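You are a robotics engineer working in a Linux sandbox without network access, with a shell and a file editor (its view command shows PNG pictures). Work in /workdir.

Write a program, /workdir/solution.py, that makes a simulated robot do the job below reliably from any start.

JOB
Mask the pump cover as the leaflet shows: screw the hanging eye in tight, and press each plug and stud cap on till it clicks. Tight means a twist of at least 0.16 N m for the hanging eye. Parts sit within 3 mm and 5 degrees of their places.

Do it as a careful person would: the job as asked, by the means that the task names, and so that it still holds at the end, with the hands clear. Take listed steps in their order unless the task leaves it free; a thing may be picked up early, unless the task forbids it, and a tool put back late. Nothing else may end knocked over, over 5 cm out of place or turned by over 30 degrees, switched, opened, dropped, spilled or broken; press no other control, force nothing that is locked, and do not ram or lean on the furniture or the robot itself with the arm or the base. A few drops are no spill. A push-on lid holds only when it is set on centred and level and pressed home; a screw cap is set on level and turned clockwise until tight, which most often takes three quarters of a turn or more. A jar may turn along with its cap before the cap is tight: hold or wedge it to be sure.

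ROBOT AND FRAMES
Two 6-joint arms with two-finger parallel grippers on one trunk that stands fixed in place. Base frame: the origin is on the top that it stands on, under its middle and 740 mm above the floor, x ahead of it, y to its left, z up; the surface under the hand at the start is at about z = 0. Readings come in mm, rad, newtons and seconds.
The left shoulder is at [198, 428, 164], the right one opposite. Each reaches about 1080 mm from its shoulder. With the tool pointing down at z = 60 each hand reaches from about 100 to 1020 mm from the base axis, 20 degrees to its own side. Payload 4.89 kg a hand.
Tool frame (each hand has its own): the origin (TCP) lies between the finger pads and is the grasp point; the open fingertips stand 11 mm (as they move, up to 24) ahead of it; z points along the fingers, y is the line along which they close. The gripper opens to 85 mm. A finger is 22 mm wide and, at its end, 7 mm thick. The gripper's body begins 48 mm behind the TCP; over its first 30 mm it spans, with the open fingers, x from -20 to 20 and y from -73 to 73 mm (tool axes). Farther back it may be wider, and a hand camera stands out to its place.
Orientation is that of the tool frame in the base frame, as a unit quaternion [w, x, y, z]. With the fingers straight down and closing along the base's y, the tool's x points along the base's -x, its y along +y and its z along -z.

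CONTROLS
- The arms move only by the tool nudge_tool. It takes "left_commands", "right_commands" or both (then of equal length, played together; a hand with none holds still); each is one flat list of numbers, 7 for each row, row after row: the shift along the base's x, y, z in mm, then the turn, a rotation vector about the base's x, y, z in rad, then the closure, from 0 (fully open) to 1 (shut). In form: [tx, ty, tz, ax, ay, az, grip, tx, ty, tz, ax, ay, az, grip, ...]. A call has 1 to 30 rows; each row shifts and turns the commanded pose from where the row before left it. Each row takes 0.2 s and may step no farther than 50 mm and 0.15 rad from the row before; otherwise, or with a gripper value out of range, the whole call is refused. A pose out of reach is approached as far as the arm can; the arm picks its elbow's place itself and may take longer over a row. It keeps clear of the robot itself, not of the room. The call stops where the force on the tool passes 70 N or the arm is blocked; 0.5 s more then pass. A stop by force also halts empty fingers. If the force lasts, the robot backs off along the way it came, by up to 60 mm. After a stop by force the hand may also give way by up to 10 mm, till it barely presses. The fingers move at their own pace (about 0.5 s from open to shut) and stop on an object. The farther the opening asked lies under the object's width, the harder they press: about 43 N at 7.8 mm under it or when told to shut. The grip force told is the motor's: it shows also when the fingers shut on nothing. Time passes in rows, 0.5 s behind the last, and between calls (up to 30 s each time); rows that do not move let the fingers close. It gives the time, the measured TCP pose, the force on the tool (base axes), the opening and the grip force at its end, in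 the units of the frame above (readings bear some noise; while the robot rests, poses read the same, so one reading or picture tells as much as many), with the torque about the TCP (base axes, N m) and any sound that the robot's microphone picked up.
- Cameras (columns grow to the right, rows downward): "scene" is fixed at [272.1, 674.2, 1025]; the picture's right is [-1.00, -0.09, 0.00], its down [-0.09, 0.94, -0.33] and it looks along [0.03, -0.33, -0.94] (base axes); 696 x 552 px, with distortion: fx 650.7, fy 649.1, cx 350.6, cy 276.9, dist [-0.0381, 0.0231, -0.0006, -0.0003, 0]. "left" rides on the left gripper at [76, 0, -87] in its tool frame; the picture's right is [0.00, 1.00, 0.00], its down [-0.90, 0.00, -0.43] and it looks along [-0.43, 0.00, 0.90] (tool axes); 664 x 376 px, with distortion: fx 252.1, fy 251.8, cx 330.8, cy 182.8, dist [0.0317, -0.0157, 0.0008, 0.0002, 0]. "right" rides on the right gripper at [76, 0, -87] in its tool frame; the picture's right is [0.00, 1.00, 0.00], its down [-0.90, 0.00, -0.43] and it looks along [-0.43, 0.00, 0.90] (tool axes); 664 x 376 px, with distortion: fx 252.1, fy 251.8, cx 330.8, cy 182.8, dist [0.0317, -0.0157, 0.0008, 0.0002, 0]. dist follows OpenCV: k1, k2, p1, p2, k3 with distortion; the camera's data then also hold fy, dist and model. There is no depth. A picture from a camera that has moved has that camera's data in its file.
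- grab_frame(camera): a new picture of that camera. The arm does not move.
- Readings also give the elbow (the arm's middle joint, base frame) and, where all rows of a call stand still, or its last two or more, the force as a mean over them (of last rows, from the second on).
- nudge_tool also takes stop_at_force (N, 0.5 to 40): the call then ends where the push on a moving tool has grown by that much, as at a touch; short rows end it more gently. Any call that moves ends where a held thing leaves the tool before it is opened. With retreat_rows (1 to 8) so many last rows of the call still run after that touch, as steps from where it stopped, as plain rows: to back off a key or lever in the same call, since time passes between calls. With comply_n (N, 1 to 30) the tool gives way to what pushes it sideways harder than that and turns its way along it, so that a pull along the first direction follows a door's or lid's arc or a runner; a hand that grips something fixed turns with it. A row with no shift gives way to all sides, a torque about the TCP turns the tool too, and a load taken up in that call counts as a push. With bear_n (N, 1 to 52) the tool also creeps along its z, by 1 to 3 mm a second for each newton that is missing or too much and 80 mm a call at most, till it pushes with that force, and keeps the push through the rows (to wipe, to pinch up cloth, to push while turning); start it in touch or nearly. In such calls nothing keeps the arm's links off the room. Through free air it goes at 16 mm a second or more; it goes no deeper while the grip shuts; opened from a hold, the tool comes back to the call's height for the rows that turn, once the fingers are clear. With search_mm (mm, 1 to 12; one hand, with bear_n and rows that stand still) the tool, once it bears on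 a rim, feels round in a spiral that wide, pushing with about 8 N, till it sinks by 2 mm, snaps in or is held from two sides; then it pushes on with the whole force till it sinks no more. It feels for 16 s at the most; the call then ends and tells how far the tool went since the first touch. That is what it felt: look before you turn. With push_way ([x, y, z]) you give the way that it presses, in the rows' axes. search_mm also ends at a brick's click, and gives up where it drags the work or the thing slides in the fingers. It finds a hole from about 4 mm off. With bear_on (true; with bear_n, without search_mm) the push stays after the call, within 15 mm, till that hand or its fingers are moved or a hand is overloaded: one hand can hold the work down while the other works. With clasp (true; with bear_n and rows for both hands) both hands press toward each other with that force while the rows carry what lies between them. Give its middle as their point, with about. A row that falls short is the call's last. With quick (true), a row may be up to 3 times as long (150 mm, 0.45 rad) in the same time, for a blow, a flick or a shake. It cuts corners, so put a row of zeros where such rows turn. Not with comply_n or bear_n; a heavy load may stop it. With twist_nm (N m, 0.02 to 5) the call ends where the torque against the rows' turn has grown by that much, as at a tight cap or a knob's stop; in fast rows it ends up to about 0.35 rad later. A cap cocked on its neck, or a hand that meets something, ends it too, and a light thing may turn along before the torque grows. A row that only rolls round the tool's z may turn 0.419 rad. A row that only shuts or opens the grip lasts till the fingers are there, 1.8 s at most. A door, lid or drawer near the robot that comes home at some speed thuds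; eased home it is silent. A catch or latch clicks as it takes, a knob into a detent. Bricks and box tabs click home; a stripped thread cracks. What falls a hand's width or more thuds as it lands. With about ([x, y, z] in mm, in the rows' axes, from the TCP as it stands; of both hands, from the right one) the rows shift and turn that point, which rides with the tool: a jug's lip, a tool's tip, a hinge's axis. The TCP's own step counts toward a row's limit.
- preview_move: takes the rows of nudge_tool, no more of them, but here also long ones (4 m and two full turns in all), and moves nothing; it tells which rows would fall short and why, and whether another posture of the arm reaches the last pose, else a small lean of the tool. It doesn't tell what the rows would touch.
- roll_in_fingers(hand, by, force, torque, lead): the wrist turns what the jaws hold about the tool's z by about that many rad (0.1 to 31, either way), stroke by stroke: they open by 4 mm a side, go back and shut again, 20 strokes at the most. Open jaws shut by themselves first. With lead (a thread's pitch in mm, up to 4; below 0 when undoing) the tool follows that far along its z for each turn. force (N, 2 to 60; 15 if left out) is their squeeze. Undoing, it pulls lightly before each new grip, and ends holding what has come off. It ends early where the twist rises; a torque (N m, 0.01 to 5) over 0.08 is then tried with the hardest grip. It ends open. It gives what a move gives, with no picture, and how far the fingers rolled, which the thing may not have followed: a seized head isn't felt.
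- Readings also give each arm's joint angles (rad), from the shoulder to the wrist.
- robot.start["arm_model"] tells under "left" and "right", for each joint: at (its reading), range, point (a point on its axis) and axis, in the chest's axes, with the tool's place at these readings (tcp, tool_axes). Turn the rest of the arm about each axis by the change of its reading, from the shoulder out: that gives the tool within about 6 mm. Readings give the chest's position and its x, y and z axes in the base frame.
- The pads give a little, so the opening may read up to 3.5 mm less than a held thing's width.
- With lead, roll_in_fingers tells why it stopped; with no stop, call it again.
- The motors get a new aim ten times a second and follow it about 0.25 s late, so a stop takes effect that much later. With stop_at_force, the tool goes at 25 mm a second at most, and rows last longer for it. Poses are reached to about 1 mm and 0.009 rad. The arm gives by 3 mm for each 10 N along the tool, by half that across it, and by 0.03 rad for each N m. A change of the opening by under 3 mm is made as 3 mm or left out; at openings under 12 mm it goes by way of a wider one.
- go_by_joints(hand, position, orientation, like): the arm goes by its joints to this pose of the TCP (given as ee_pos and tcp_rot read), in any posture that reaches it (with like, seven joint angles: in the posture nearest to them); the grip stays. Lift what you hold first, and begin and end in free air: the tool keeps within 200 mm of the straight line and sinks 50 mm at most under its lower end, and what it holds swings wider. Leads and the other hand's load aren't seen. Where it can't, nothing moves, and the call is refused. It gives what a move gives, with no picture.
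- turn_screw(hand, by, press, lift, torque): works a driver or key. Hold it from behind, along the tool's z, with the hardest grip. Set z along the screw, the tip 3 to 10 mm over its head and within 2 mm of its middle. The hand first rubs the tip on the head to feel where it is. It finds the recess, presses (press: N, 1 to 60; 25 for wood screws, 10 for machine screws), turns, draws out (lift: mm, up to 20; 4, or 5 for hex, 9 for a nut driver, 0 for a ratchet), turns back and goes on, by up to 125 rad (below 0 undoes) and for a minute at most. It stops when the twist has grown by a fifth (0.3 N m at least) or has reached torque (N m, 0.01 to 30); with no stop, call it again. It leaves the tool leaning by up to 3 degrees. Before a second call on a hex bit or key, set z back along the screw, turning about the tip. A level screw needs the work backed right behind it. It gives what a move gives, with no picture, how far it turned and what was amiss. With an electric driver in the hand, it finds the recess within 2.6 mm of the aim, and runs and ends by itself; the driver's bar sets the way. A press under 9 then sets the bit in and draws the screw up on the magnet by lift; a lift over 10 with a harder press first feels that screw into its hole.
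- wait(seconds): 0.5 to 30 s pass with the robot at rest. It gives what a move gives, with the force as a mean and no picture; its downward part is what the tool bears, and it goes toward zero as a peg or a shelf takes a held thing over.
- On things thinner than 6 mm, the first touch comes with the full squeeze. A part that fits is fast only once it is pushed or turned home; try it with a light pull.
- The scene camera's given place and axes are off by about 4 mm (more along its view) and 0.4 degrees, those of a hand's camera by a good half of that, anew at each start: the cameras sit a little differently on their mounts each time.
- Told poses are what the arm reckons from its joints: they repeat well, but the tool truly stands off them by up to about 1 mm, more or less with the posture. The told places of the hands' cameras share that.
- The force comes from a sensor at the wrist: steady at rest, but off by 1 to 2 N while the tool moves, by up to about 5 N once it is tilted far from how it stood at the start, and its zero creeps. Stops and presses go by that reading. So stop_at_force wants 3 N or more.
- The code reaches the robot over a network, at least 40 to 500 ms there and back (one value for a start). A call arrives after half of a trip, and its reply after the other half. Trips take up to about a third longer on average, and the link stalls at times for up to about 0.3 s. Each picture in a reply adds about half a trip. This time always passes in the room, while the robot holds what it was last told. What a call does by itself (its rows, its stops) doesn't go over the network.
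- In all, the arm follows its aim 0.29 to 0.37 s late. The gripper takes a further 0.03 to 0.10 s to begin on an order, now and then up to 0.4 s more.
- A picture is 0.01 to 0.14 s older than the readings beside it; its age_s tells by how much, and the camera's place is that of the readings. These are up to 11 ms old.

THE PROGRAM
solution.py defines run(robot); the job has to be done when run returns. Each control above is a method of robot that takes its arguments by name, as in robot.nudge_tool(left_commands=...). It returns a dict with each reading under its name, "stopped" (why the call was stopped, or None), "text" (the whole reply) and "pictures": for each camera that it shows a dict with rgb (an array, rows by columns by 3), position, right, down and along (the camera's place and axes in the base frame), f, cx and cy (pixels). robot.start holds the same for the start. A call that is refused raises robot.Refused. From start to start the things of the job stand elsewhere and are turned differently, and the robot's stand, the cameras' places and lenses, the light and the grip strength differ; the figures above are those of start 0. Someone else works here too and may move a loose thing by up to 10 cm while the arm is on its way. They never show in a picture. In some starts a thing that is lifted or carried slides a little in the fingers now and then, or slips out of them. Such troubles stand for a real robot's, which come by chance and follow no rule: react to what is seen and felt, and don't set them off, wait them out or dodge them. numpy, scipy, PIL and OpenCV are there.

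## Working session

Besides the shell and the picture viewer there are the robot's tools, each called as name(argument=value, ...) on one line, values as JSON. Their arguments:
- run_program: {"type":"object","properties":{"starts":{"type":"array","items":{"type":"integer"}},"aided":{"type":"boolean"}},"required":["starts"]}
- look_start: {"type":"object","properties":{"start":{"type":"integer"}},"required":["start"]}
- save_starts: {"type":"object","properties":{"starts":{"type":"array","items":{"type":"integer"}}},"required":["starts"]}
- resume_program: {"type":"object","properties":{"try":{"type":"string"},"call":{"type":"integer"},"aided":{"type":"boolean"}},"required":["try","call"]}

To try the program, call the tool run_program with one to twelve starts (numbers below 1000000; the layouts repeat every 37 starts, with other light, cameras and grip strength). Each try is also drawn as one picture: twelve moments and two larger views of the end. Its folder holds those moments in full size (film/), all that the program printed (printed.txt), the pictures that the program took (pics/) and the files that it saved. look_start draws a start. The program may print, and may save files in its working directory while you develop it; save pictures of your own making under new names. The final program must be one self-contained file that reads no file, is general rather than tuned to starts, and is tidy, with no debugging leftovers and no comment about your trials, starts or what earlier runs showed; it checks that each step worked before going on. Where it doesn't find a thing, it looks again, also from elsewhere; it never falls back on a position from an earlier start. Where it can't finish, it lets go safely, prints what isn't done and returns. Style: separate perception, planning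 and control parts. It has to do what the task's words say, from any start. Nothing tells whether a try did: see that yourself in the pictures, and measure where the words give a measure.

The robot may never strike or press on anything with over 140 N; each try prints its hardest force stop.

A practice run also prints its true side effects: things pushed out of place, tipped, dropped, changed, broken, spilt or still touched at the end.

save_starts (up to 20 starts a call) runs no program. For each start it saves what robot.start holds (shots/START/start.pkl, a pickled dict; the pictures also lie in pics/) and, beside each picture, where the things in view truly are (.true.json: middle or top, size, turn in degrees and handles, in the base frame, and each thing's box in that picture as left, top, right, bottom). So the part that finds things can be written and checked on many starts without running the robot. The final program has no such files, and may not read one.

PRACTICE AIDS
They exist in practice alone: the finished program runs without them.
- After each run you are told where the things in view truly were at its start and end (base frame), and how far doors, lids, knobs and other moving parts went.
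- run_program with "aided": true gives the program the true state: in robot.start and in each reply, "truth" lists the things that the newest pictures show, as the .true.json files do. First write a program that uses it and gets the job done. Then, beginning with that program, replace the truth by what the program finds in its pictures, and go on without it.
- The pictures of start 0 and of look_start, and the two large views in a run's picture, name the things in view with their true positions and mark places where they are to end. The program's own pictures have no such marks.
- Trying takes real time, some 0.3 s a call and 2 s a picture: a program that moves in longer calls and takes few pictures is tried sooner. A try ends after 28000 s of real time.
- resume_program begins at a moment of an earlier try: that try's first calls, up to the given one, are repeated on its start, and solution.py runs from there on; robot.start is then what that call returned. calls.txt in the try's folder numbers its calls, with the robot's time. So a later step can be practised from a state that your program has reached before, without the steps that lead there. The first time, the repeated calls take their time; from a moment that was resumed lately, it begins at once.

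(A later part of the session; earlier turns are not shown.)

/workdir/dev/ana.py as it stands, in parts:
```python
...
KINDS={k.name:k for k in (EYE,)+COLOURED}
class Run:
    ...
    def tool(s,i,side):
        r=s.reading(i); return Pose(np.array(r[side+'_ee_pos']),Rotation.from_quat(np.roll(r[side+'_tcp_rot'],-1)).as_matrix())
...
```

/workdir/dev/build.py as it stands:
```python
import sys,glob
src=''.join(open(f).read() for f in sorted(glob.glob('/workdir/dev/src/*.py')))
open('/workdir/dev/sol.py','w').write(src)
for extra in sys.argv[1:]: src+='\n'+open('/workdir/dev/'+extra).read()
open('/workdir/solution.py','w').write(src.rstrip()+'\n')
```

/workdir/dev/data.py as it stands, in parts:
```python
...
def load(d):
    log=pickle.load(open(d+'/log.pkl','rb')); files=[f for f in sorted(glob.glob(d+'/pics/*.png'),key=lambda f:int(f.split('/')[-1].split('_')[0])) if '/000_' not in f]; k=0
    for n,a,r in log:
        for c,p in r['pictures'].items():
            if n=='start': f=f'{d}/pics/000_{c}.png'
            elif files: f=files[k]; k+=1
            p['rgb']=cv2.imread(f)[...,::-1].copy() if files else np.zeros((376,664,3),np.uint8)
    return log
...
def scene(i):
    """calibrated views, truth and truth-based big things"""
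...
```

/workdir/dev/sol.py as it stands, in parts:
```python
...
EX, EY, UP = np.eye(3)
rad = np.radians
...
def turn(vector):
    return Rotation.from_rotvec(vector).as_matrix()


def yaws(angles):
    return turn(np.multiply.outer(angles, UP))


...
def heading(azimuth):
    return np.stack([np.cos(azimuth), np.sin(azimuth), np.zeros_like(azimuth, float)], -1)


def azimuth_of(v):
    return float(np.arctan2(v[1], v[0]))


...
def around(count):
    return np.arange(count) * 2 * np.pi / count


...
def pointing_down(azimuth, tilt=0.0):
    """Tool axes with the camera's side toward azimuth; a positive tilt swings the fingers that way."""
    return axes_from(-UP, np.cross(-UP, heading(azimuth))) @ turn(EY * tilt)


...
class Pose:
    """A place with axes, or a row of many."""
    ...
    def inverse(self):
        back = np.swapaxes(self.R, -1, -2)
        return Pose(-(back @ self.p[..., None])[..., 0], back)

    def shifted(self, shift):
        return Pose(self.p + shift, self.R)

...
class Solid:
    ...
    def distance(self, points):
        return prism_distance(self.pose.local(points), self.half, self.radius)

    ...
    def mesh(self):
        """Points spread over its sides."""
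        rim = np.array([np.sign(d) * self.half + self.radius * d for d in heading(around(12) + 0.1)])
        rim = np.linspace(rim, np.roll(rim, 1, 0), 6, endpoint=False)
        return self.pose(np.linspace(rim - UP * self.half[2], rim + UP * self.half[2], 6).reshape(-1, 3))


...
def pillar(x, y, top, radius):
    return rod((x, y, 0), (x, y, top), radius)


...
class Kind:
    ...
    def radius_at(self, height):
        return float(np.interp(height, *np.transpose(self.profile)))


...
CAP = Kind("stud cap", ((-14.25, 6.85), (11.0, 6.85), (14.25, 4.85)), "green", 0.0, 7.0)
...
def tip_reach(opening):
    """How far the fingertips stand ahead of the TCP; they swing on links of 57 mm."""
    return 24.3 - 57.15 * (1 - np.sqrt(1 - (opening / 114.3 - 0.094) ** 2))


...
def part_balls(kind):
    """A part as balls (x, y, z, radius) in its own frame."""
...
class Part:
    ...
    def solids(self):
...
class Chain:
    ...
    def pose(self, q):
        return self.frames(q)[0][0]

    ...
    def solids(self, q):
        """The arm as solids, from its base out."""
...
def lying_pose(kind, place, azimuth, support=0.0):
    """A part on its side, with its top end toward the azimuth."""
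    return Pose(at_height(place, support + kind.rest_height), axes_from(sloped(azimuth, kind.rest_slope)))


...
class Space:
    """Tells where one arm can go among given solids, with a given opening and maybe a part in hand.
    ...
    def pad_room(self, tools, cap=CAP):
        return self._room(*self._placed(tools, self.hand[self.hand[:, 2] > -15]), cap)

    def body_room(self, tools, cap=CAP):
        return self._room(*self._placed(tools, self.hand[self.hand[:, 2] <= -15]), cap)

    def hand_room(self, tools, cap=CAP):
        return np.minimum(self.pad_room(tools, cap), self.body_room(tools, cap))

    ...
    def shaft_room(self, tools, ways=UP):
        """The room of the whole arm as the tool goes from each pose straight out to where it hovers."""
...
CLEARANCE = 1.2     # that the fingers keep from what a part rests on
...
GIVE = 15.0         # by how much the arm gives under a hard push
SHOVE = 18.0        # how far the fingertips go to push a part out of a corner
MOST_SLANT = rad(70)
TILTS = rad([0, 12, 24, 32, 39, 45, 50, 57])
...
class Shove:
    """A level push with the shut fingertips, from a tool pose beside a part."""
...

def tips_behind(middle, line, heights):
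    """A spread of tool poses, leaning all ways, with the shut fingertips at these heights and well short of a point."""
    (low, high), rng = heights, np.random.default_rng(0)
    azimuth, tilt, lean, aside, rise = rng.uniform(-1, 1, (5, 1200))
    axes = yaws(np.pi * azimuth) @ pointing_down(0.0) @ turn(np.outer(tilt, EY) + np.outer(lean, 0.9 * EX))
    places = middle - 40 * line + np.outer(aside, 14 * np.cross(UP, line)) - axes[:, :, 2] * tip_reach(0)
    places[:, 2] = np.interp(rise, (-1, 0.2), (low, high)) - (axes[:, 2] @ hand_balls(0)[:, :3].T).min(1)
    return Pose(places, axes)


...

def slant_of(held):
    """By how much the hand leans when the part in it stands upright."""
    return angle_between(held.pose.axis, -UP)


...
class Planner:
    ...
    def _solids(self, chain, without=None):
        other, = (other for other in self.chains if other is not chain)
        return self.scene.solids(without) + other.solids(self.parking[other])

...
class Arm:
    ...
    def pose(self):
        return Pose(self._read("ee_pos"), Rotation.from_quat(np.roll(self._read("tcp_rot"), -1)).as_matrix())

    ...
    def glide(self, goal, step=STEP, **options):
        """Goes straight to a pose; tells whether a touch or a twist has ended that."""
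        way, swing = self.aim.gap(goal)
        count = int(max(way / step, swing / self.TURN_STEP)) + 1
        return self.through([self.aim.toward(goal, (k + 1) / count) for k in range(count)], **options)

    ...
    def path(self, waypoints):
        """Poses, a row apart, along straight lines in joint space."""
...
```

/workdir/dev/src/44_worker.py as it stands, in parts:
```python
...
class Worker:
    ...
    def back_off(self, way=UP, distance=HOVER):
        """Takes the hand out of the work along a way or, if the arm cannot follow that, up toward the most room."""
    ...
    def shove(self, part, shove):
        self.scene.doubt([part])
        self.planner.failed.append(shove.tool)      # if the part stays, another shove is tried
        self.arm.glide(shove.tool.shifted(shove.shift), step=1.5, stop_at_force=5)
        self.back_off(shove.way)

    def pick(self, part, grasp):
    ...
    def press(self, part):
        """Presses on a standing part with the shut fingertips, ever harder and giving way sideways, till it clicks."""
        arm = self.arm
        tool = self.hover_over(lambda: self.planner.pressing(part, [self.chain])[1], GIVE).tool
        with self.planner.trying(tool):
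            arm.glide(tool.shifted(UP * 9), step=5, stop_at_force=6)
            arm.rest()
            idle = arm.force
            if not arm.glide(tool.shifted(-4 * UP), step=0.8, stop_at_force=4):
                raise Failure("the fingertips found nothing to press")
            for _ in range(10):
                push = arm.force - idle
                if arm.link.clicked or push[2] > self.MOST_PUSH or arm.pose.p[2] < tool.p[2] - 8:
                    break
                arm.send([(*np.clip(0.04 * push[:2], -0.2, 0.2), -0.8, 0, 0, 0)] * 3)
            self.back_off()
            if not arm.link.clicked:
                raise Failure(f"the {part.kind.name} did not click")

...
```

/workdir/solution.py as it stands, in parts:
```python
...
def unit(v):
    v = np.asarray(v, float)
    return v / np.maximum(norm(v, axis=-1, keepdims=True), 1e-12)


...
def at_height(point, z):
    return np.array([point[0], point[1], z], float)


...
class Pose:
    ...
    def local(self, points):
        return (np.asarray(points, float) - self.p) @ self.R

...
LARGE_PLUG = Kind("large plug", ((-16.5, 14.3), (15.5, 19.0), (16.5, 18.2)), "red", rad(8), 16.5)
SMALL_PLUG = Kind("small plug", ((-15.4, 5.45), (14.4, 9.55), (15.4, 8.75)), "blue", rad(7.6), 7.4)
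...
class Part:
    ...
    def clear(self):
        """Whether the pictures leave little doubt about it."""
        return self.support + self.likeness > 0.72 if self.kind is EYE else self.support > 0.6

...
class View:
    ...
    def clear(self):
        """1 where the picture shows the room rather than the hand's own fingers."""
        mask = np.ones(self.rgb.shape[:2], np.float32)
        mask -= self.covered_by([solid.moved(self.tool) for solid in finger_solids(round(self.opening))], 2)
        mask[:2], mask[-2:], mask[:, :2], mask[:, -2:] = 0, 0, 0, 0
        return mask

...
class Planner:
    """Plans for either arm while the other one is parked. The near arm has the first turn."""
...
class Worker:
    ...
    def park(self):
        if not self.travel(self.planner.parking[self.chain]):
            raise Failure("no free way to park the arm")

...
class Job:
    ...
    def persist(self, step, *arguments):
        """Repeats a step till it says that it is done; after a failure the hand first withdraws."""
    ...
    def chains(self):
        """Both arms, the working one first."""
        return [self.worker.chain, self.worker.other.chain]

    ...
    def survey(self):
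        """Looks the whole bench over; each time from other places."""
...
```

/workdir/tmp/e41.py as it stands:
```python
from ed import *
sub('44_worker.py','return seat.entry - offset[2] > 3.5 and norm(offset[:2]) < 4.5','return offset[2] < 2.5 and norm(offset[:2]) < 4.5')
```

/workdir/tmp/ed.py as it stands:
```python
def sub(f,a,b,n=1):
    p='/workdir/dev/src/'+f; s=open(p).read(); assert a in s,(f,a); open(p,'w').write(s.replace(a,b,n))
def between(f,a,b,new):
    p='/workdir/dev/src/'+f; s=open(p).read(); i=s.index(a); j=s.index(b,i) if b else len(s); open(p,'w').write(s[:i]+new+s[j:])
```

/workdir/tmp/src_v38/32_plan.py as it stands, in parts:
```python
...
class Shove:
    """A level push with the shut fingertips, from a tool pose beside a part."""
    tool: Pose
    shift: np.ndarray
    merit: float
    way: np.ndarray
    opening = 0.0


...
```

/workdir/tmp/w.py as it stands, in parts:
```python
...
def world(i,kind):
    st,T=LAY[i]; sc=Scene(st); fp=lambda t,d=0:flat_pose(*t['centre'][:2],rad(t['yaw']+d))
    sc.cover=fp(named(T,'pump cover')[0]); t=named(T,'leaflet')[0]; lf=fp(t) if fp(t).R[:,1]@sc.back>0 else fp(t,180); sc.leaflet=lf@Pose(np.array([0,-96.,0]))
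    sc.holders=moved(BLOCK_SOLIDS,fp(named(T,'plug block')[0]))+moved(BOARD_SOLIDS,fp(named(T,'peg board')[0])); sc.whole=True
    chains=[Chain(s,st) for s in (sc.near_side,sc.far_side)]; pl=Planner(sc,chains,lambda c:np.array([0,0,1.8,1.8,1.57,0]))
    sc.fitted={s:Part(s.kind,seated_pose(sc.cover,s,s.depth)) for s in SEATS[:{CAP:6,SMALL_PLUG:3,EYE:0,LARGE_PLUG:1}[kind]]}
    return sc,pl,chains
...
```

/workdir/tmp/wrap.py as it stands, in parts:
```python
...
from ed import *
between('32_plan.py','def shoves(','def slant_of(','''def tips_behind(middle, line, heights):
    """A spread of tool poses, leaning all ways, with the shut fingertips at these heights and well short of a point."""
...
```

```bash
cd /workdir && export OMP_NUM_THREADS=1 && python3 dev/build.py x_record.py && cat > tmp/m6.py <<'EOF'
import sys; sys.path.insert(0,'/workdir/tmp')
from w import *
def nips(chain,solids,part,N=30000,gap=1.5,clear=0.7):
    rng=np.random.default_rng(0); kind=part.kind
    hs=np.linspace(-kind.foot,kind.top,20); skin=part.pose(np.concatenate([kind.radius_at(h)*heading(around(20))+UP*h for h in hs])).astype(np.float32)
    az,tilt,lean,x,z=rng.uniform(-1,1,(5,N))
    axes=yaws(np.pi*az)@pointing_down(0.)@turn(np.outer(tilt,1.15*EY)+np.outer(lean,.5*EX))
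    tips=skin[rng.integers(len(skin),size=N)]+axes[:,:,0]*(9*x)[:,None]+axes[:,:,2]*(5+3*z)[:,None]
    L=(skin[None]-tips[:,None].astype(np.float32))@axes.astype(np.float32)
    inset=np.minimum(11-np.abs(L[...,0]),-L[...,2])
    ext=lambda m:(np.where(inset>m,L[...,1],99).min(1),np.where(inset>m,L[...,1],-99).max(1))
    (a,b),(c,d)=ext(-1),ext(1.5)
    good=(c-a<1.1)&(b-d<1.1)&(d-c>8)
    w=lambda m:(L*m[...,None]).sum(1)/np.maximum(m.sum(1),1)[:,None]
    p,q=w((inset>0)&(L[...,1]<c[:,None]+.4)),w((inset>0)&(L[...,1]>d[:,None]-.4)); skew=norm((p-q)[:,::2],axis=1)/np.maximum(d-c,1)
    good&=skew<.45
    out=[]
    for wd in np.unique(np.ceil(b-a)[good]):
        k=good&(np.ceil(b-a)==wd); T=Pose(tips[k]+axes[k][:,:,1]*((a+b)/2)[k,None]-axes[k][:,:,2]*tip_reach(wd),axes[k])
        so,ss=Space(chain,solids,wd+2*gap),Space(chain,solids,wd)
        T=T[so.pad_room(T,2.)>clear]; T=T[ss.pad_room(T,2.)>clear]; T=T[so.body_room(T,2.)>clear]
        if len(T.p):
            r=np.maximum(so.shaft_room(T),so.shaft_room(T,-T.axis)); out+=[(wd,x) for x in r if x>clear]
    return good.sum(),out
cases=pickle.load(open('tmp/nook.pkl','rb'))[int(sys.argv[1]):40:2]; res=[]
for i,n,p,R,r in cases:
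    sc,pl,ch=world(i,KINDS[n]); part=Part(KINDS[n],Pose(p,R),1.,1.); sc.loose=[part]; t0=time.time()
    g,o=nips(ch[0],pl._solids(ch[0],part),part); L=sc.cover.inverse()@part.pose
    print(part.kind.colour,L.p[:2].round(),round(np.degrees(azimuth_of(L.axis))),r,len(o),sorted({int(w) for w,_ in o})[::4],end='; ',flush=True)
print(g,time.time()-t0)
EOF
(python3 tmp/m6.py 0 > tmp/m6a.out 2>&1 &) ; python3 tmp/m6.py 1; sleep 5; cat tmp/m6a.out
```

```text
green [38. 12.] 179 NONE 0 []; green [-27.  25.] -64 Shove 2 [15]; blue [-38.  21.] 88 Shove 26 [18]; green [ 37. -19.] -90 NONE 0 []; green [ 43. -23.] -154 NONE 0 []; blue [-40.  21.] 91 Shove 4 [19]; green [-45. -21.] -130 NONE 2 [14]; green [40. 13.] 177 NONE 0 []; blue [ 46. -18.] 171 NONE 0 []; green [-43.  15.] -11 NONE 0 []; green [39. 12.] 0 NONE 0 []; blue [-43.  17.] 160 NONE 0 []; green [-42.  19.] 91 Shove 3 [14]; green [-47.  20.] 91 Shove 8 [14]; blue [36. 20.] -161 Shove 1 [15]; green [ 39. -19.] 90 NONE 0 []; green [ 41. -20.] -134 NONE 0 []; blue [ 45. -19.] 167 NONE 0 []; green [ 44. -19.] 34 NONE 0 []; green [39. 12.] 1 NONE 0 []; 11772 3.5094165802001953
green [-40.  12.] 178 NONE 0 []; blue [-38.  15.] 180 NONE 0 []; green [-39.  12.] 180 NONE 0 []; green [ 44. -23.] -17 NONE 1 [14]; blue [ 45. -20.] -138 NONE 0 []; green [38. 15.] 11 NONE 0 []; green [ 39. -19.] 90 NONE 0 []; blue [ 42. -23.] 83 NONE 3 [13]; green [-40.  12.] -179 NONE 0 []; green [-45. -18.] 153 NONE 0 []; blue [-51. -23.] -160 Shove 0 []; green [-43.  15.] 167 NONE 0 []; green [ 46. -20.] -85 NONE 8 [14]; blue [48. 18.] -168 Shove 3 [32]; green [-44. -15.] -166 NONE 0 []; green [-38.  12.] 180 NONE 0 []; blue [-40. -24.] 137 NONE 0 []; green [54. 19.] -168 Shove 4 [29]; green [-44.  20.] 162 Shove 1 [31]; blue [38. 14.] 8 NONE 0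 []; 12568 3.004011392593384
```

```bash
cd /workdir/tmp && export OMP_NUM_THREADS=1 && cp -r ../dev/src src_v40 && cat ed.py && cat > e42.py <<'EOF'
from ed import *
between('32_plan.py','def tips_behind(','def slant_of(','''def tips_over(point):
    """A spread of tool poses, upright or leaning, with the shut fingertips well above a point and about it."""
    azimuth, tilt, lean, x, y = np.random.default_rng(0).uniform(-1, 1, (5, 6000))
    axes = yaws(np.pi * azimuth) @ pointing_down(0.0) @ turn(np.outer(tilt ** 3, EY) + np.outer(lean ** 3, 0.9 * EX))
    return Pose(point + 20 * np.c_[x, y, np.full_like(x, 2)] - axes[:, :, 2] * tip_reach(0), axes)


def shoves(chain, solids, part, base):
    """Ways to draw a part toward more room and away from an arm's base, best first."""
    balls = part_balls(part.kind)
    middles, radii = part.pose(balls[:, :3]), balls[:, 3]
    walls = [solid for solid in solids if solid.mesh[:, 2].max() > (middles[:, 2] - radii).min() + 4]
    space, touch, before = (Space(chain, chosen, 0) for chosen in (solids, part.solids(), solids + part.solids()))
    tools, found = tips_over(middles.mean(0)), []
    for _ in range(5):
        fall = np.minimum(touch.pad_room(tools) + PRELOAD, space.pad_room(tools) - 2 * CLEARANCE)
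        tools = tools.shifted(-np.outer(fall.clip(0), UP))
    tools = tools[(touch.pad_room(tools) < 3) & (space.hand_room(tools, 2.0) > CLEARANCE)]
    for line in heading(around(24)):
        track = middles + line * SHOVE * np.array([0, 0.2, 0.4, 0.8, 1.6])[:, None, None]
        rooms = np.min([wall.distance(track) - radii for wall in walls + [pillar(*base[:2], 100, 75)]], (0, 2))
        if rooms.min() < min(rooms[0], 0) - 2:
            continue
        bites = np.array([[-touch.pad_room(tools.shifted(ahead * line + aside * np.cross(UP, line)), 3.0)
                           for aside in (-2, 2)] for ahead in (0, 3, 6, 9)]).min(1)
        merits = (0.4 * min(rooms[-1], 25) + 0.25 * min(norm((track[-1].mean(0) - base)[:2]), 200)
                  + 0.6 * bites[1:].sum(0) + min(rooms.min(), 0))
        chosen = [k for k in np.argsort(-merits) if bites[2, k] > max(bites[0, k] - 0.5, 1.5)][:150]
        starts, ends = tools[chosen].shifted(DIP * UP), tools[chosen].shifted(SHOVE * line)
        for ways in (np.tile(UP, (len(chosen), 1)), -ends.axis):
            room = np.min([before.shaft_room(starts, ways), space.shaft_room(ends, ways),
                           space.hand_room(ends.shifted(-SHOVE / 2 * line))], 0)
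            found += [Shove(starts[k], SHOVE * line, merits[chosen[k]], ways[k])
                      for k in np.flatnonzero(room > CLEARANCE)]
    return sorted(found, key=lambda shove: -shove.merit)


''')
sub('32_plan.py','''SHOVE = 18.0        # how far the fingertips go to push a part out of a corner
''','''SHOVE = 18.0        # how far the fingertips go to draw a part out of a corner
DIP = 7.0           # how far they first sink
PRELOAD = 2.5       # by how much the arm then gives, as they bear on the part
''')
sub('44_worker.py','''        self.arm.glide(shove.tool.shifted(shove.shift), step=1.5, stop_at_force=5)
''','''        sunk = shove.tool.shifted(-DIP * UP)
        if not self.arm.glide(sunk, step=1, stop_at_force=18):
            self.arm.glide(sunk.shifted(shove.shift), step=1.5, stop_at_force=12)
''')
EOF
python3 e42.py; cd ..; python3 dev/build.py x_record.py; grep -c "def slant_of" dev/sol.py; cat > tmp/m7.py <<'EOF'
import sys; sys.path.insert(0,'/workdir/tmp')
from w import *
cases=pickle.load(open('tmp/nook.pkl','rb'))[int(sys.argv[1]):40:2]
for i,n,p,R,r in cases:
    sc,pl,ch=world(i,KINDS[n]); part=Part(KINDS[n],Pose(p,R),1.,1.); sc.loose=[part]; t0=time.time()
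    o=shoves(ch[0],pl._solids(ch[0],part),part,ch[0].shoulder); L=sc.cover.inverse()@part.pose; s=''
    if o: m=o[0]; s=f'dir{np.degrees(azimuth_of(sc.cover.R.T@m.shift)):.0f} lean{np.degrees(np.arccos(-m.tool.R[2,2].clip(-1,1))):.0f} m{m.merit:.0f}'
    print(part.kind.colour[0],L.p[:2].round(),round(np.degrees(azimuth_of(L.axis))),len(o),s,f'{time.time()-t0:.0f}s',end='; ',flush=True)
EOF
(python3 tmp/m7.py 0 > tmp/m7a.out 2>&1 &) ; python3 tmp/m7.py 1; sleep 15; cat tmp/m7a.out
```

```text
def sub(f,a,b,n=1):
    p='/workdir/dev/src/'+f; s=open(p).read(); assert a in s,(f,a); open(p,'w').write(s.replace(a,b,n))
def between(f,a,b,new):
    p='/workdir/dev/src/'+f; s=open(p).read(); i=s.index(a); j=s.index(b,i) if b else len(s); open(p,'w').write(s[:i]+new+s[j:])
1
g [38. 12.] 179 0  12s; g [-27.  25.] -64 656 dir124 lean3 m64 20s; b [-38.  21.] 88 1831 dir101 lean9 m66 33s; g [ 37. -19.] -90 0  11s; g [ 43. -23.] -154 20 dir-105 lean6 m59 16s; b [-40.  21.] 91 634 dir107 lean7 m65 36s; g [-45. -21.] -130 36 dir-73 lean4 m56 19s; g [40. 13.] 177 0  15s; b [ 46. -18.] 171 0  16s; g [-43.  15.] -11 32 dir150 lean8 m56 18s; g [39. 12.] 0 0  16s; b [-43.  17.] 160 1015 dir90 lean5 m61 31s; g [-42.  19.] 91 1128 dir102 lean0 m64 31s; g [-47.  20.] 91 1834 dir79 lean0 m64 29s; b [36. 20.] -161 497 dir75 lean31 m62 30s; g [ 39. -19.] 90 78 dir-63 lean3 m58 17s; g [ 41. -20.] -134 6 dir-123 lean6 m56 15s; b [ 45. -19.] 167 20 dir-79 lean15 m59 13s; g [ 44. -19.] 34 0  11s; g [39. 12.] 1 0  11s; g [-40.  12.] 178 0  12s; b [-38.  15.] 180 182 dir105 lean2 m61 20s; g [-39.  12.] 180 0  17s; g [ 44. -23.] -17 272 dir-93 lean10 m60 16s; b [ 45. -20.] -138 355 dir-81 lean5 m62 20s; g [38. 15.] 11 16 dir19 lean12 m55 19s; g [ 39. -19.] 90 78 dir-75 lean0 m59 15s; b [ 42. -23.] 83 302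 dir-79 lean12 m62 21s; g [-40.  12.] -179 0  17s; g [-45. -18.] 153 0  15s; b [-51. -23.] -160 874 dir-91 lean6 m61 27s; g [-43.  15.] 167 44 dir150 lean2 m57 20s; g [ 46. -20.] -85 288 dir-75 lean1 m63 19s; b [48. 18.] -168 478 dir90 lean9 m61 31s; g [-44. -15.] -166 0  14s; g [-38.  12.] 180 0  15s; b [-40. -24.] 137 19 dir-124 lean12 m59 21s; g [54. 19.] -168 163 dir106 lean11 m61 20s; g [-44.  20.] 162 756 dir90 lean10 m63 27s; b [38. 14.] 8 431 dir72 lean8 m62 17s; 
```

```bash
cd /workdir/tmp && export OMP_NUM_THREADS=1 && cat > e43.py <<'EOF'
from ed import *
between('32_plan.py','def tips_over(','def slant_of(','''def tips_on(part):
    """A spread of tool poses, upright or leaning, in which the shut fingertips bear on a part from above."""
    along, x, y, azimuth, tilt, lean = np.random.default_rng(0).uniform(-1, 1, (6, 12000))
    axes = yaws(np.pi * azimuth) @ pointing_down(0.0) @ turn(np.outer(tilt ** 3, EY) + np.outer(lean ** 3, 0.9 * EX))
    places = part.pose(np.outer(along, 10 * UP)) + 12 * (np.outer(x, EX) + np.outer(y, EY)) + 35 * UP
    tools, touch = Pose(places - axes[:, :, 2] * tip_reach(0), axes), Space(None, part.solids(), 0)
    for _ in range(4):
        tools = tools.shifted(-np.outer(touch.pad_room(tools), UP))
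    return tools[touch.pad_room(tools) < 0.5].shifted(-PRELOAD * UP)


def shoves(chain, solids, part, base):
    """Ways to draw a part toward more room and away from an arm's base, best first."""
    balls = part_balls(part.kind)
    middles, radii = part.pose(balls[:, :3]), balls[:, 3]
    walls = [solid for solid in solids if solid.mesh[:, 2].max() > (middles[:, 2] - radii).min() + 4]
    space, touch, tools, found = Space(chain, solids, 0), Space(chain, part.solids(), 0), tips_on(part), []
    tools = tools[space.pad_room(tools, 2.0) > CLEARANCE]
    tools = tools[space.shaft_room(tools) > CLEARANCE][:600]
    for line in heading(around(24)):
        track = middles + line * SHOVE * np.array([0, 0.2, 0.4, 0.8, 1.6])[:, None, None]
        rooms = np.min([wall.distance(track) - radii for wall in walls + [pillar(*base[:2], 100, 75)]], (0, 2))
        if rooms.min() < min(rooms[0], 0) - 2:
            continue
        bites = np.array([[-touch.pad_room(tools.shifted(ahead * line + aside * np.cross(UP, line)), 3.0)
                           for aside in (-2, 2)] for ahead in (0, 3, 6, 9)]).min(1)
        merits = (0.4 * min(rooms[-1], 25) + 0.25 * min(norm((track[-1].mean(0) - base)[:2]), 200)
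                  + 0.6 * bites[1:].sum(0) + min(rooms.min(), 0))
        chosen = [k for k in np.argsort(-merits) if bites[1, k] > max(bites[0, k] - 0.3, 1.5)][:40]
        room = np.minimum(space.shaft_room(tools[chosen].shifted(SHOVE * line)),
                          space.hand_room(tools[chosen].shifted(SHOVE / 3 * line)))
        found += [Shove(tools[k].shifted(DIP * UP), SHOVE * line, merits[k])
                  for k, free in zip(chosen, room > CLEARANCE) if free]
    return sorted(found, key=lambda shove: -shove.merit)


''')
sub('32_plan.py','''    """A level push with the shut fingertips, from a tool pose beside a part."""
    tool: Pose
    shift: np.ndarray
    merit: float
    way: np.ndarray
    opening = 0.0
''','''    """From a tool pose just over a part, the shut fingertips dip onto it and draw it along."""
    tool: Pose
    shift: np.ndarray
    merit: float
    opening, way = 0.0, UP
''')
sub('44_worker.py','''        self.back_off(shove.way)
''','''        self.back_off()
''')
EOF
python3 e43.py; cd ..; python3 dev/build.py x_record.py
cat >> tmp/m7.py <<'EOF'
if sys.argv[1]=='1':
    print()
    cases=pickle.load(open('tmp/bad2.pkl','rb')); P=lying_pose(CAP,np.array([15.5,288.5,0]),rad(37)); cases.append((31,'stud cap',P.p,P.R))
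    for i,n,p,R in cases:
        sc,pl,ch=world(i,KINDS[n]); part=Part(KINDS[n],Pose(p,R),1.,1.); sc.loose=[part]
        print(i,n,round(norm((p-ch[0].shoulder)[:2])),[len(shoves(c,pl._solids(c,part),part,ch[0].shoulder)) for c in ch],end='; ',flush=True)
EOF
(python3 tmp/m7.py 0 > tmp/m7a.out 2>&1 &) ; python3 tmp/m7.py 1; sleep 5; cat tmp/m7a.out
```

```text
g [38. 12.] 179 0  5s; g [-27.  25.] -64 255 dir124 lean20 m64 8s; b [-38.  21.] 88 248 dir101 lean13 m66 13s; g [ 37. -19.] -90 20 dir-61 lean6 m61 5s; g [ 43. -23.] -154 216 dir-90 lean14 m64 8s; b [-40.  21.] 91 230 dir107 lean11 m65 14s; g [-45. -21.] -130 217 dir-88 lean60 m61 6s; g [40. 13.] 177 172 dir72 lean0 m62 7s; b [ 46. -18.] 171 128 dir-91 lean10 m60 8s; g [-43.  15.] -11 200 dir90 lean7 m62 7s; g [39. 12.] 0 167 dir70 lean10 m62 6s; b [-43.  17.] 160 331 dir105 lean12 m63 13s; g [-42.  19.] 91 255 dir102 lean6 m64 10s; g [-47.  20.] 91 282 dir79 lean9 m64 9s; b [36. 20.] -161 283 dir75 lean7 m62 14s; g [ 39. -19.] 90 203 dir-63 lean9 m60 7s; g [ 41. -20.] -134 194 dir-78 lean14 m65 7s; b [ 45. -19.] 167 208 dir-79 lean15 m62 11s; g [ 44. -19.] 34 54 dir-90 lean9 m62 6s; g [39. 12.] 1 108 dir76 lean12 m62 6s; 
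29 small plug 328 [83, 82]; 31 stud cap 139 [455, 381]; g [-40.  12.] 178 165 dir102 lean3 m62 7s; b [-38.  15.] 180 269 dir105 lean48 m63 12s; g [-39.  12.] 180 175 dir106 lean1 m61 6s; g [ 44. -23.] -17 171 dir-93 lean22 m62 8s; b [ 45. -20.] -138 256 dir-81 lean9 m64 11s; g [38. 15.] 11 213 dir79 lean5 m63 8s; g [ 39. -19.] 90 191 dir-75 lean1 m60 6s; b [ 42. -23.] 83 229 dir-79 lean1 m62 10s; g [-40.  12.] -179 0  5s; g [-45. -18.] 153 171 dir-90 lean0 m61 6s; b [-51. -23.] -160 257 dir-91 lean9 m62 12s; g [-43.  15.] 167 219 dir90 lean5 m63 8s; g [ 46. -20.] -85 183 dir-75 lean6 m63 7s; b [48. 18.] -168 285 dir90 lean10 m62 13s; g [-44. -15.] -166 12 dir-105 lean5 m60 5s; g [-38.  12.] 180 0  4s; b [-40. -24.] 137 201 dir-94 lean4 m64 11s; g [54. 19.] -168 296 dir106 lean6 m63 9s; g [-44.  20.] 162 259 dir90 lean5 m63 10s; b [38. 14.] 8 266 dir72 lean26 m65 15s; 
```

```bash
cd /workdir && export OMP_NUM_THREADS=1 && head -12 dev/x_nook.py > dev/x_nook2.py && cat >> dev/x_nook2.py <<'EOF'
_FORCE=[]; _tk=Planner.taking; _sh=Worker.shove; _dr=Worker.stand_in_seat
def _inward(s,chain,part):
    C=s.scene.cover; L=C.local(part.pose.p); line=unit(at_height(C([np.sign(L[0])*39,0,0])-part.pose.p,0))
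    sp,touch,T=Space(chain,s._solids(chain,part),0),Space(chain,part.solids(),0),tips_on(part)
    T=T[sp.pad_room(T,2.)>CLEARANCE]
    for d in (18,12,7):
        U=T[sp.pad_room(T.shifted(d*line),2.)>CLEARANCE]; U=U[np.minimum(sp.shaft_room(U),sp.shaft_room(U.shifted(d*line)))>CLEARANCE]
        if len(U.p):
            b=sum(-touch.pad_room(U.shifted(a*line),3.) for a in (3,6,9))
            if b.max()>6: return chain,part,Shove(U[b.argmax()].shifted(DIP*UP),d*line,-1.)
def _tk2(s,parts,chains):
    on=[p for p in parts if (np.abs(s.scene.cover.local(p.pose.p)[:2])<[110,75]).all()]
    if on and _FORCE:
        r=_inward(s,chains[0],on[0])
        if r: return r
    _FORCE.clear(); return _tk(s,on or parts,chains)
def _dr2(s):
    try: return _dr(s)
    except Failure as e:
        if 'purpose' in str(e): _FORCE.extend([1,1])
        raise
def _where(s,p): L=s.scene.cover.inverse()@p.pose; return f'{p.kind.colour[0]}{L.p[:2].round().astype(int)}{np.degrees(azimuth_of(L.axis)):.0f}'
def _sh2(s,p,m):
    if _FORCE: _FORCE.pop()
    else: print(_where(s,p),f'>{np.degrees(azimuth_of(s.scene.cover.R.T@m.shift)):.0f}',end='; ')
    _sh(s,p,m)
_pk=Worker.pick
def _pk2(s,p,g):
    if p.pose.p[2]>17.5 and norm(p.pose.p-s.scene.cover.p)<130: print(_where(s,p),'PICK')
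    _pk(s,p,g)
Planner.taking=_tk2; Worker.shove=_sh2; Worker.stand_in_seat=_dr2; Worker.pick=_pk2
_print=print
def print(*a,**k):
    if 'purpose' not in str(a): _print(*a,**k)
def _jr(self):
    self.far.arm.glide(self.far.arm.aim.shifted(UP * max(400 - self.far.arm.pose.p[2], 0)), step=15); self.far.park(); self.survey()
    for kind in (LARGE_PLUG,SMALL_PLUG,SMALL_PLUG,CAP,CAP): self.persist(self.fit_next,kind)
Job.run=_jr; Job.ATTEMPTS=26
EOF
python3 dev/build.py x_record.py x_nook2.py && python3 -c "import ast;ast.parse(open('solution.py').read())"
```

```text
(no output)
```

run_program(starts=[1,2,5,8,14], aided=true)

```text
start 1: the program ran to its end; ended at 411 s after 264 calls; force stops 0; side effects: none; picture: runs/040_start1/film.png
truly, at the start (base frame, mm): pump cover middle [332.0, 190.0, 25.0], turned 129.0 degrees; large plug middle [456.0, 269.0, 17.0], turned 113.0 degrees; small plug middle [356.0, 357.0, 7.0], turned 5.0 degrees; small plug middle [206.0, 317.0, 7.0], turned -70.0 degrees; stud cap middle [126.0, 178.0, 7.0], turned 21.0 degrees; stud cap middle [217.0, 271.0, 7.0], turned -111.0 degrees; stud cap middle [120.0, 226.0, 7.0], turned -132.0 degrees; stud cap middle [288.0, 367.0, 7.0], turned -89.0 degrees; hanging eye middle [427.0, 415.0, 8.0], turned 96.0 degrees; leaflet middle [504.0, -2.0, 133.0], turned -136.0 degrees; peg board middle [159.0, 103.0, 11.0], turned -135.0 degrees
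truly, at the end (base frame, mm): pump cover middle [332.0, 190.0, 25.0], turned 129.0 degrees; large plug middle [341.0, 198.0, 53.0], turned 93.0 degrees; small plug middle [288.0, 243.0, 42.0], turned 52.0 degrees; small plug middle [375.0, 138.0, 42.0], turned -172.0 degrees; stud cap middle [126.0, 178.0, 7.0], turned 21.0 degrees; stud cap middle [316.0, 289.0, 30.0], turned 90.0 degrees; stud cap middle [426.0, 156.0, 30.0], turned 77.0 degrees; stud cap middle [288.0, 367.0, 7.0], turned -89.0 degrees; hanging eye middle [427.0, 415.0, 8.0], turned 96.0 degrees; plug block middle [533.0, 388.0, 11.0], turned -145.0 degrees; peg board middle [159.0, 103.0, 11.0], turned -135.0 degrees; leaflet middle [504.0, -2.0, 133.0], turned -136.0 degrees
Not done: 1 x hanging eye.
Not done: 2 x stud cap.
wall 388 cpu 71 calls 265 failures []

start 2: the program ran to its end; ended at 446 s after 240 calls; force stops 0; side effects: none; picture: runs/040_start2/film.png
truly, at the start (base frame, mm): pump cover middle [286.0, 193.0, 25.0], turned -135.0 degrees; large plug middle [215.0, 309.0, 17.0], turned 153.0 degrees; small plug middle [455.0, 557.0, 7.0], turned 43.0 degrees; small plug middle [529.0, 415.0, 7.0], turned -16.0 degrees; stud cap middle [146.0, 169.0, 7.0], turned -118.0 degrees; stud cap middle [410.0, 169.0, 7.0], turned 37.0 degrees; stud cap middle [108.0, -30.0, 7.0], turned -119.0 degrees; hanging eye middle [312.0, 381.0, 8.0], turned 57.0 degrees; leaflet middle [521.0, 37.0, 133.0], turned -127.0 degrees; plug block middle [363.0, 448.0, 11.0], turned -124.0 degrees; peg board middle [63.0, 117.0, 11.0], turned -134.0 degrees
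truly, at the end (base frame, mm): pump cover middle [285.0, 194.0, 25.0], turned -134.0 degrees; large plug middle [277.0, 202.0, 53.0], turned 121.0 degrees; small plug middle [238.0, 145.0, 42.0], turned -50.0 degrees; small plug middle [333.0, 242.0, 42.0], turned 69.0 degrees; stud cap middle [146.0, 169.0, 7.0], turned -118.0 degrees; stud cap middle [309.0, 291.0, 30.0], turned 14.0 degrees; stud cap middle [108.0, -30.0, 7.0], turned -119.0 degrees; stud cap middle [261.0, 97.0, 30.0], turned -72.0 degrees; hanging eye middle [312.0, 381.0, 8.0], turned 57.0 degrees; plug block middle [363.0, 448.0, 11.0], turned -124.0 degrees; peg board middle [63.0, 117.0, 11.0], turned -134.0 degrees; leaflet middle [521.0, 37.0, 133.0], turned -127.0 degrees
Not done: 1 x hanging eye.
Not done: 2 x stud cap.
wall 418 cpu 64 calls 241 failures []

start 5: the program ran to its end; ended at 494 s after 320 calls; force stops 0; side effects: none; picture: runs/040_start5/film.png
truly, at the start (base frame, mm): pump cover middle [314.0, 204.0, 25.0], turned -130.0 degrees; large plug middle [488.0, 262.0, 17.0], turned 178.0 degrees; small plug middle [326.0, 468.0, 7.0], turned -114.0 degrees; small plug middle [309.0, 397.0, 7.0], turned -85.0 degrees; stud cap middle [177.0, -47.0, 7.0], turned 38.0 degrees; stud cap middle [55.0, 143.0, 7.0], turned 178.0 degrees; stud cap middle [119.0, 174.0, 7.0], turned 84.0 degrees; stud cap middle [112.0, 137.0, 15.0], turned 131.0 degrees; hanging eye middle [550.0, 407.0, 8.0], turned -172.0 degrees; leaflet middle [576.0, 79.0, 133.0], turned -129.0 degrees; plug block middle [455.0, 386.0, 11.0], turned -140.0 degrees; peg board middle [133.0, 66.0, 11.0], turned -139.0 degrees
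truly, at the end (base frame, mm): pump cover middle [314.0, 204.0, 25.0], turned -129.0 degrees; large plug middle [304.0, 211.0, 53.0], turned 153.0 degrees; small plug middle [357.0, 256.0, 42.0], turned -163.0 degrees; small plug middle [270.0, 151.0, 42.0], turned 168.0 degrees; stud cap middle [298.0, 105.0, 30.0], turned -113.0 degrees; stud cap middle [55.0, 143.0, 7.0], turned 178.0 degrees; stud cap middle [119.0, 174.0, 7.0], turned 84.0 degrees; stud cap middle [219.0, 170.0, 30.0], turned -111.0 degrees; hanging eye middle [550.0, 407.0, 8.0], turned -172.0 degrees; peg board middle [133.0, 66.0, 11.0], turned -139.0 degrees; leaflet middle [576.0, 79.0, 133.0], turned -129.0 degrees; plug block middle [455.0, 386.0, 11.0], turned -140.0 degrees
Setback: the part slipped out of the fingers.
Not done: 1 x hanging eye.
Not done: 2 x stud cap.
wall 499 cpu 100 calls 321 failures ['back_off the part slipped out of the fingers']

start 8: the program ran to its end; ended at 455 s after 285 calls; force stops 0; side effects: none; picture: runs/040_start8/film.png
truly, at the start (base frame, mm): pump cover middle [283.0, -212.0, 25.0], turned -45.0 degrees; large plug middle [13.0, -133.0, 17.0], turned 139.0 degrees; small plug middle [85.0, -227.0, 7.0], turned -16.0 degrees; small plug middle [175.0, -349.0, 7.0], turned -81.0 degrees; stud cap middle [227.0, -296.0, 7.0], turned -44.0 degrees; stud cap middle [558.0, -356.0, 7.0], turned 9.0 degrees; stud cap middle [484.0, -395.0, 19.0], turned 147.0 degrees; stud cap middle [381.0, -491.0, 7.0], turned 162.0 degrees; hanging eye middle [346.0, -100.0, 8.0], turned 33.0 degrees; leaflet middle [488.0, -10.0, 133.0], turned -37.0 degrees; plug block middle [120.0, -64.0, 11.0], turned -45.0 degrees
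truly, at the end (base frame, mm): pump cover middle [283.0, -212.0, 25.0], turned -45.0 degrees; large plug middle [274.0, -221.0, 53.0], turned 64.0 degrees; small plug middle [331.0, -260.0, 42.0], turned -97.0 degrees; small plug middle [235.0, -164.0, 42.0], turned -63.0 degrees; stud cap middle [227.0, -296.0, 7.0], turned -44.0 degrees; stud cap middle [308.0, -309.0, 30.0], turned -78.0 degrees; stud cap middle [380.0, -237.0, 30.0], turned -62.0 degrees; stud cap middle [381.0, -491.0, 7.0], turned 162.0 degrees; hanging eye middle [346.0, -100.0, 8.0], turned 33.0 degrees; peg board middle [432.0, -397.0, 11.0], turned -56.0 degrees; plug block middle [120.0, -64.0, 11.0], turned -45.0 degrees; leaflet middle [488.0, -10.0, 133.0], turned -37.0 degrees
Not done: 1 x hanging eye.
Not done: 2 x stud cap.
wall 437 cpu 82 calls 286 failures []

start 14: the program ran to its end; ended at 429 s after 267 calls; force stops 0; side effects: none; picture: runs/040_start14/film.png
truly, at the start (base frame, mm): pump cover middle [222.0, -316.0, 25.0], turned 128.0 degrees; large plug middle [315.0, -134.0, 17.0], turned 114.0 degrees; small plug middle [381.0, -234.0, 7.0], turned 1.0 degrees; stud cap middle [320.0, -448.0, 7.0], turned 153.0 degrees; stud cap middle [397.0, -492.0, 19.0], turned 80.0 degrees; stud cap middle [504.0, -371.0, 7.0], turned 85.0 degrees; stud cap middle [518.0, -418.0, 7.0], turned 133.0 degrees; hanging eye middle [205.0, -49.0, 8.0], turned -81.0 degrees; leaflet middle [577.0, -149.0, 133.0], turned -37.0 degrees; peg board middle [424.0, -478.0, 11.0], turned -48.0 degrees
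truly, at the end (base frame, mm): pump cover middle [222.0, -316.0, 25.0], turned 128.0 degrees; large plug middle [231.0, -308.0, 53.0], turned 31.0 degrees; small plug middle [263.0, -370.0, 42.0], turned 6.0 degrees; small plug middle [180.0, -262.0, 42.0], turned 87.0 degrees; stud cap middle [355.0, -367.0, 7.0], turned 103.0 degrees; stud cap middle [314.0, -353.0, 30.0], turned -86.0 degrees; stud cap middle [504.0, -371.0, 7.0], turned 85.0 degrees; stud cap middle [210.0, -216.0, 30.0], turned 86.0 degrees; hanging eye middle [205.0, -49.0, 8.0], turned -81.0 degrees; plug block middle [120.0, -134.0, 11.0], turned -45.0 degrees; peg board middle [424.0, -478.0, 11.0], turned -48.0 degrees; leaflet middle [577.0, -149.0, 133.0], turned -37.0 degrees
Not done: 1 x hanging eye.
Not done: 2 x stud cap.
wall 393 cpu 67 calls 268 failures []
```

```bash
cd /workdir && export OMP_NUM_THREADS=1 && sed -n 13p dev/x_nook.py && sed -i '12a Worker.stand_in_seat=_drop; _ONLY=[]' dev/x_nook2.py && sed -i "s/if 'purpose' not in str(a): _print/if 'purpose' not in str(a) and 'Not done' not in str(a): _print/" dev/x_nook2.py && sed -n 12,14p dev/x_nook2.py | cut -c1-100 && python3 dev/build.py x_record.py x_nook2.py
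```

```text
Worker.stand_in_seat=_drop; _ONLY=[]
    self.scene.doubt([self.let_go()]); raise Failure(f'dropped on purpose {placing.merit}')
Worker.stand_in_seat=_drop; _ONLY=[]
_FORCE=[]; _tk=Planner.taking; _sh=Worker.shove; _dr=Worker.stand_in_seat
```

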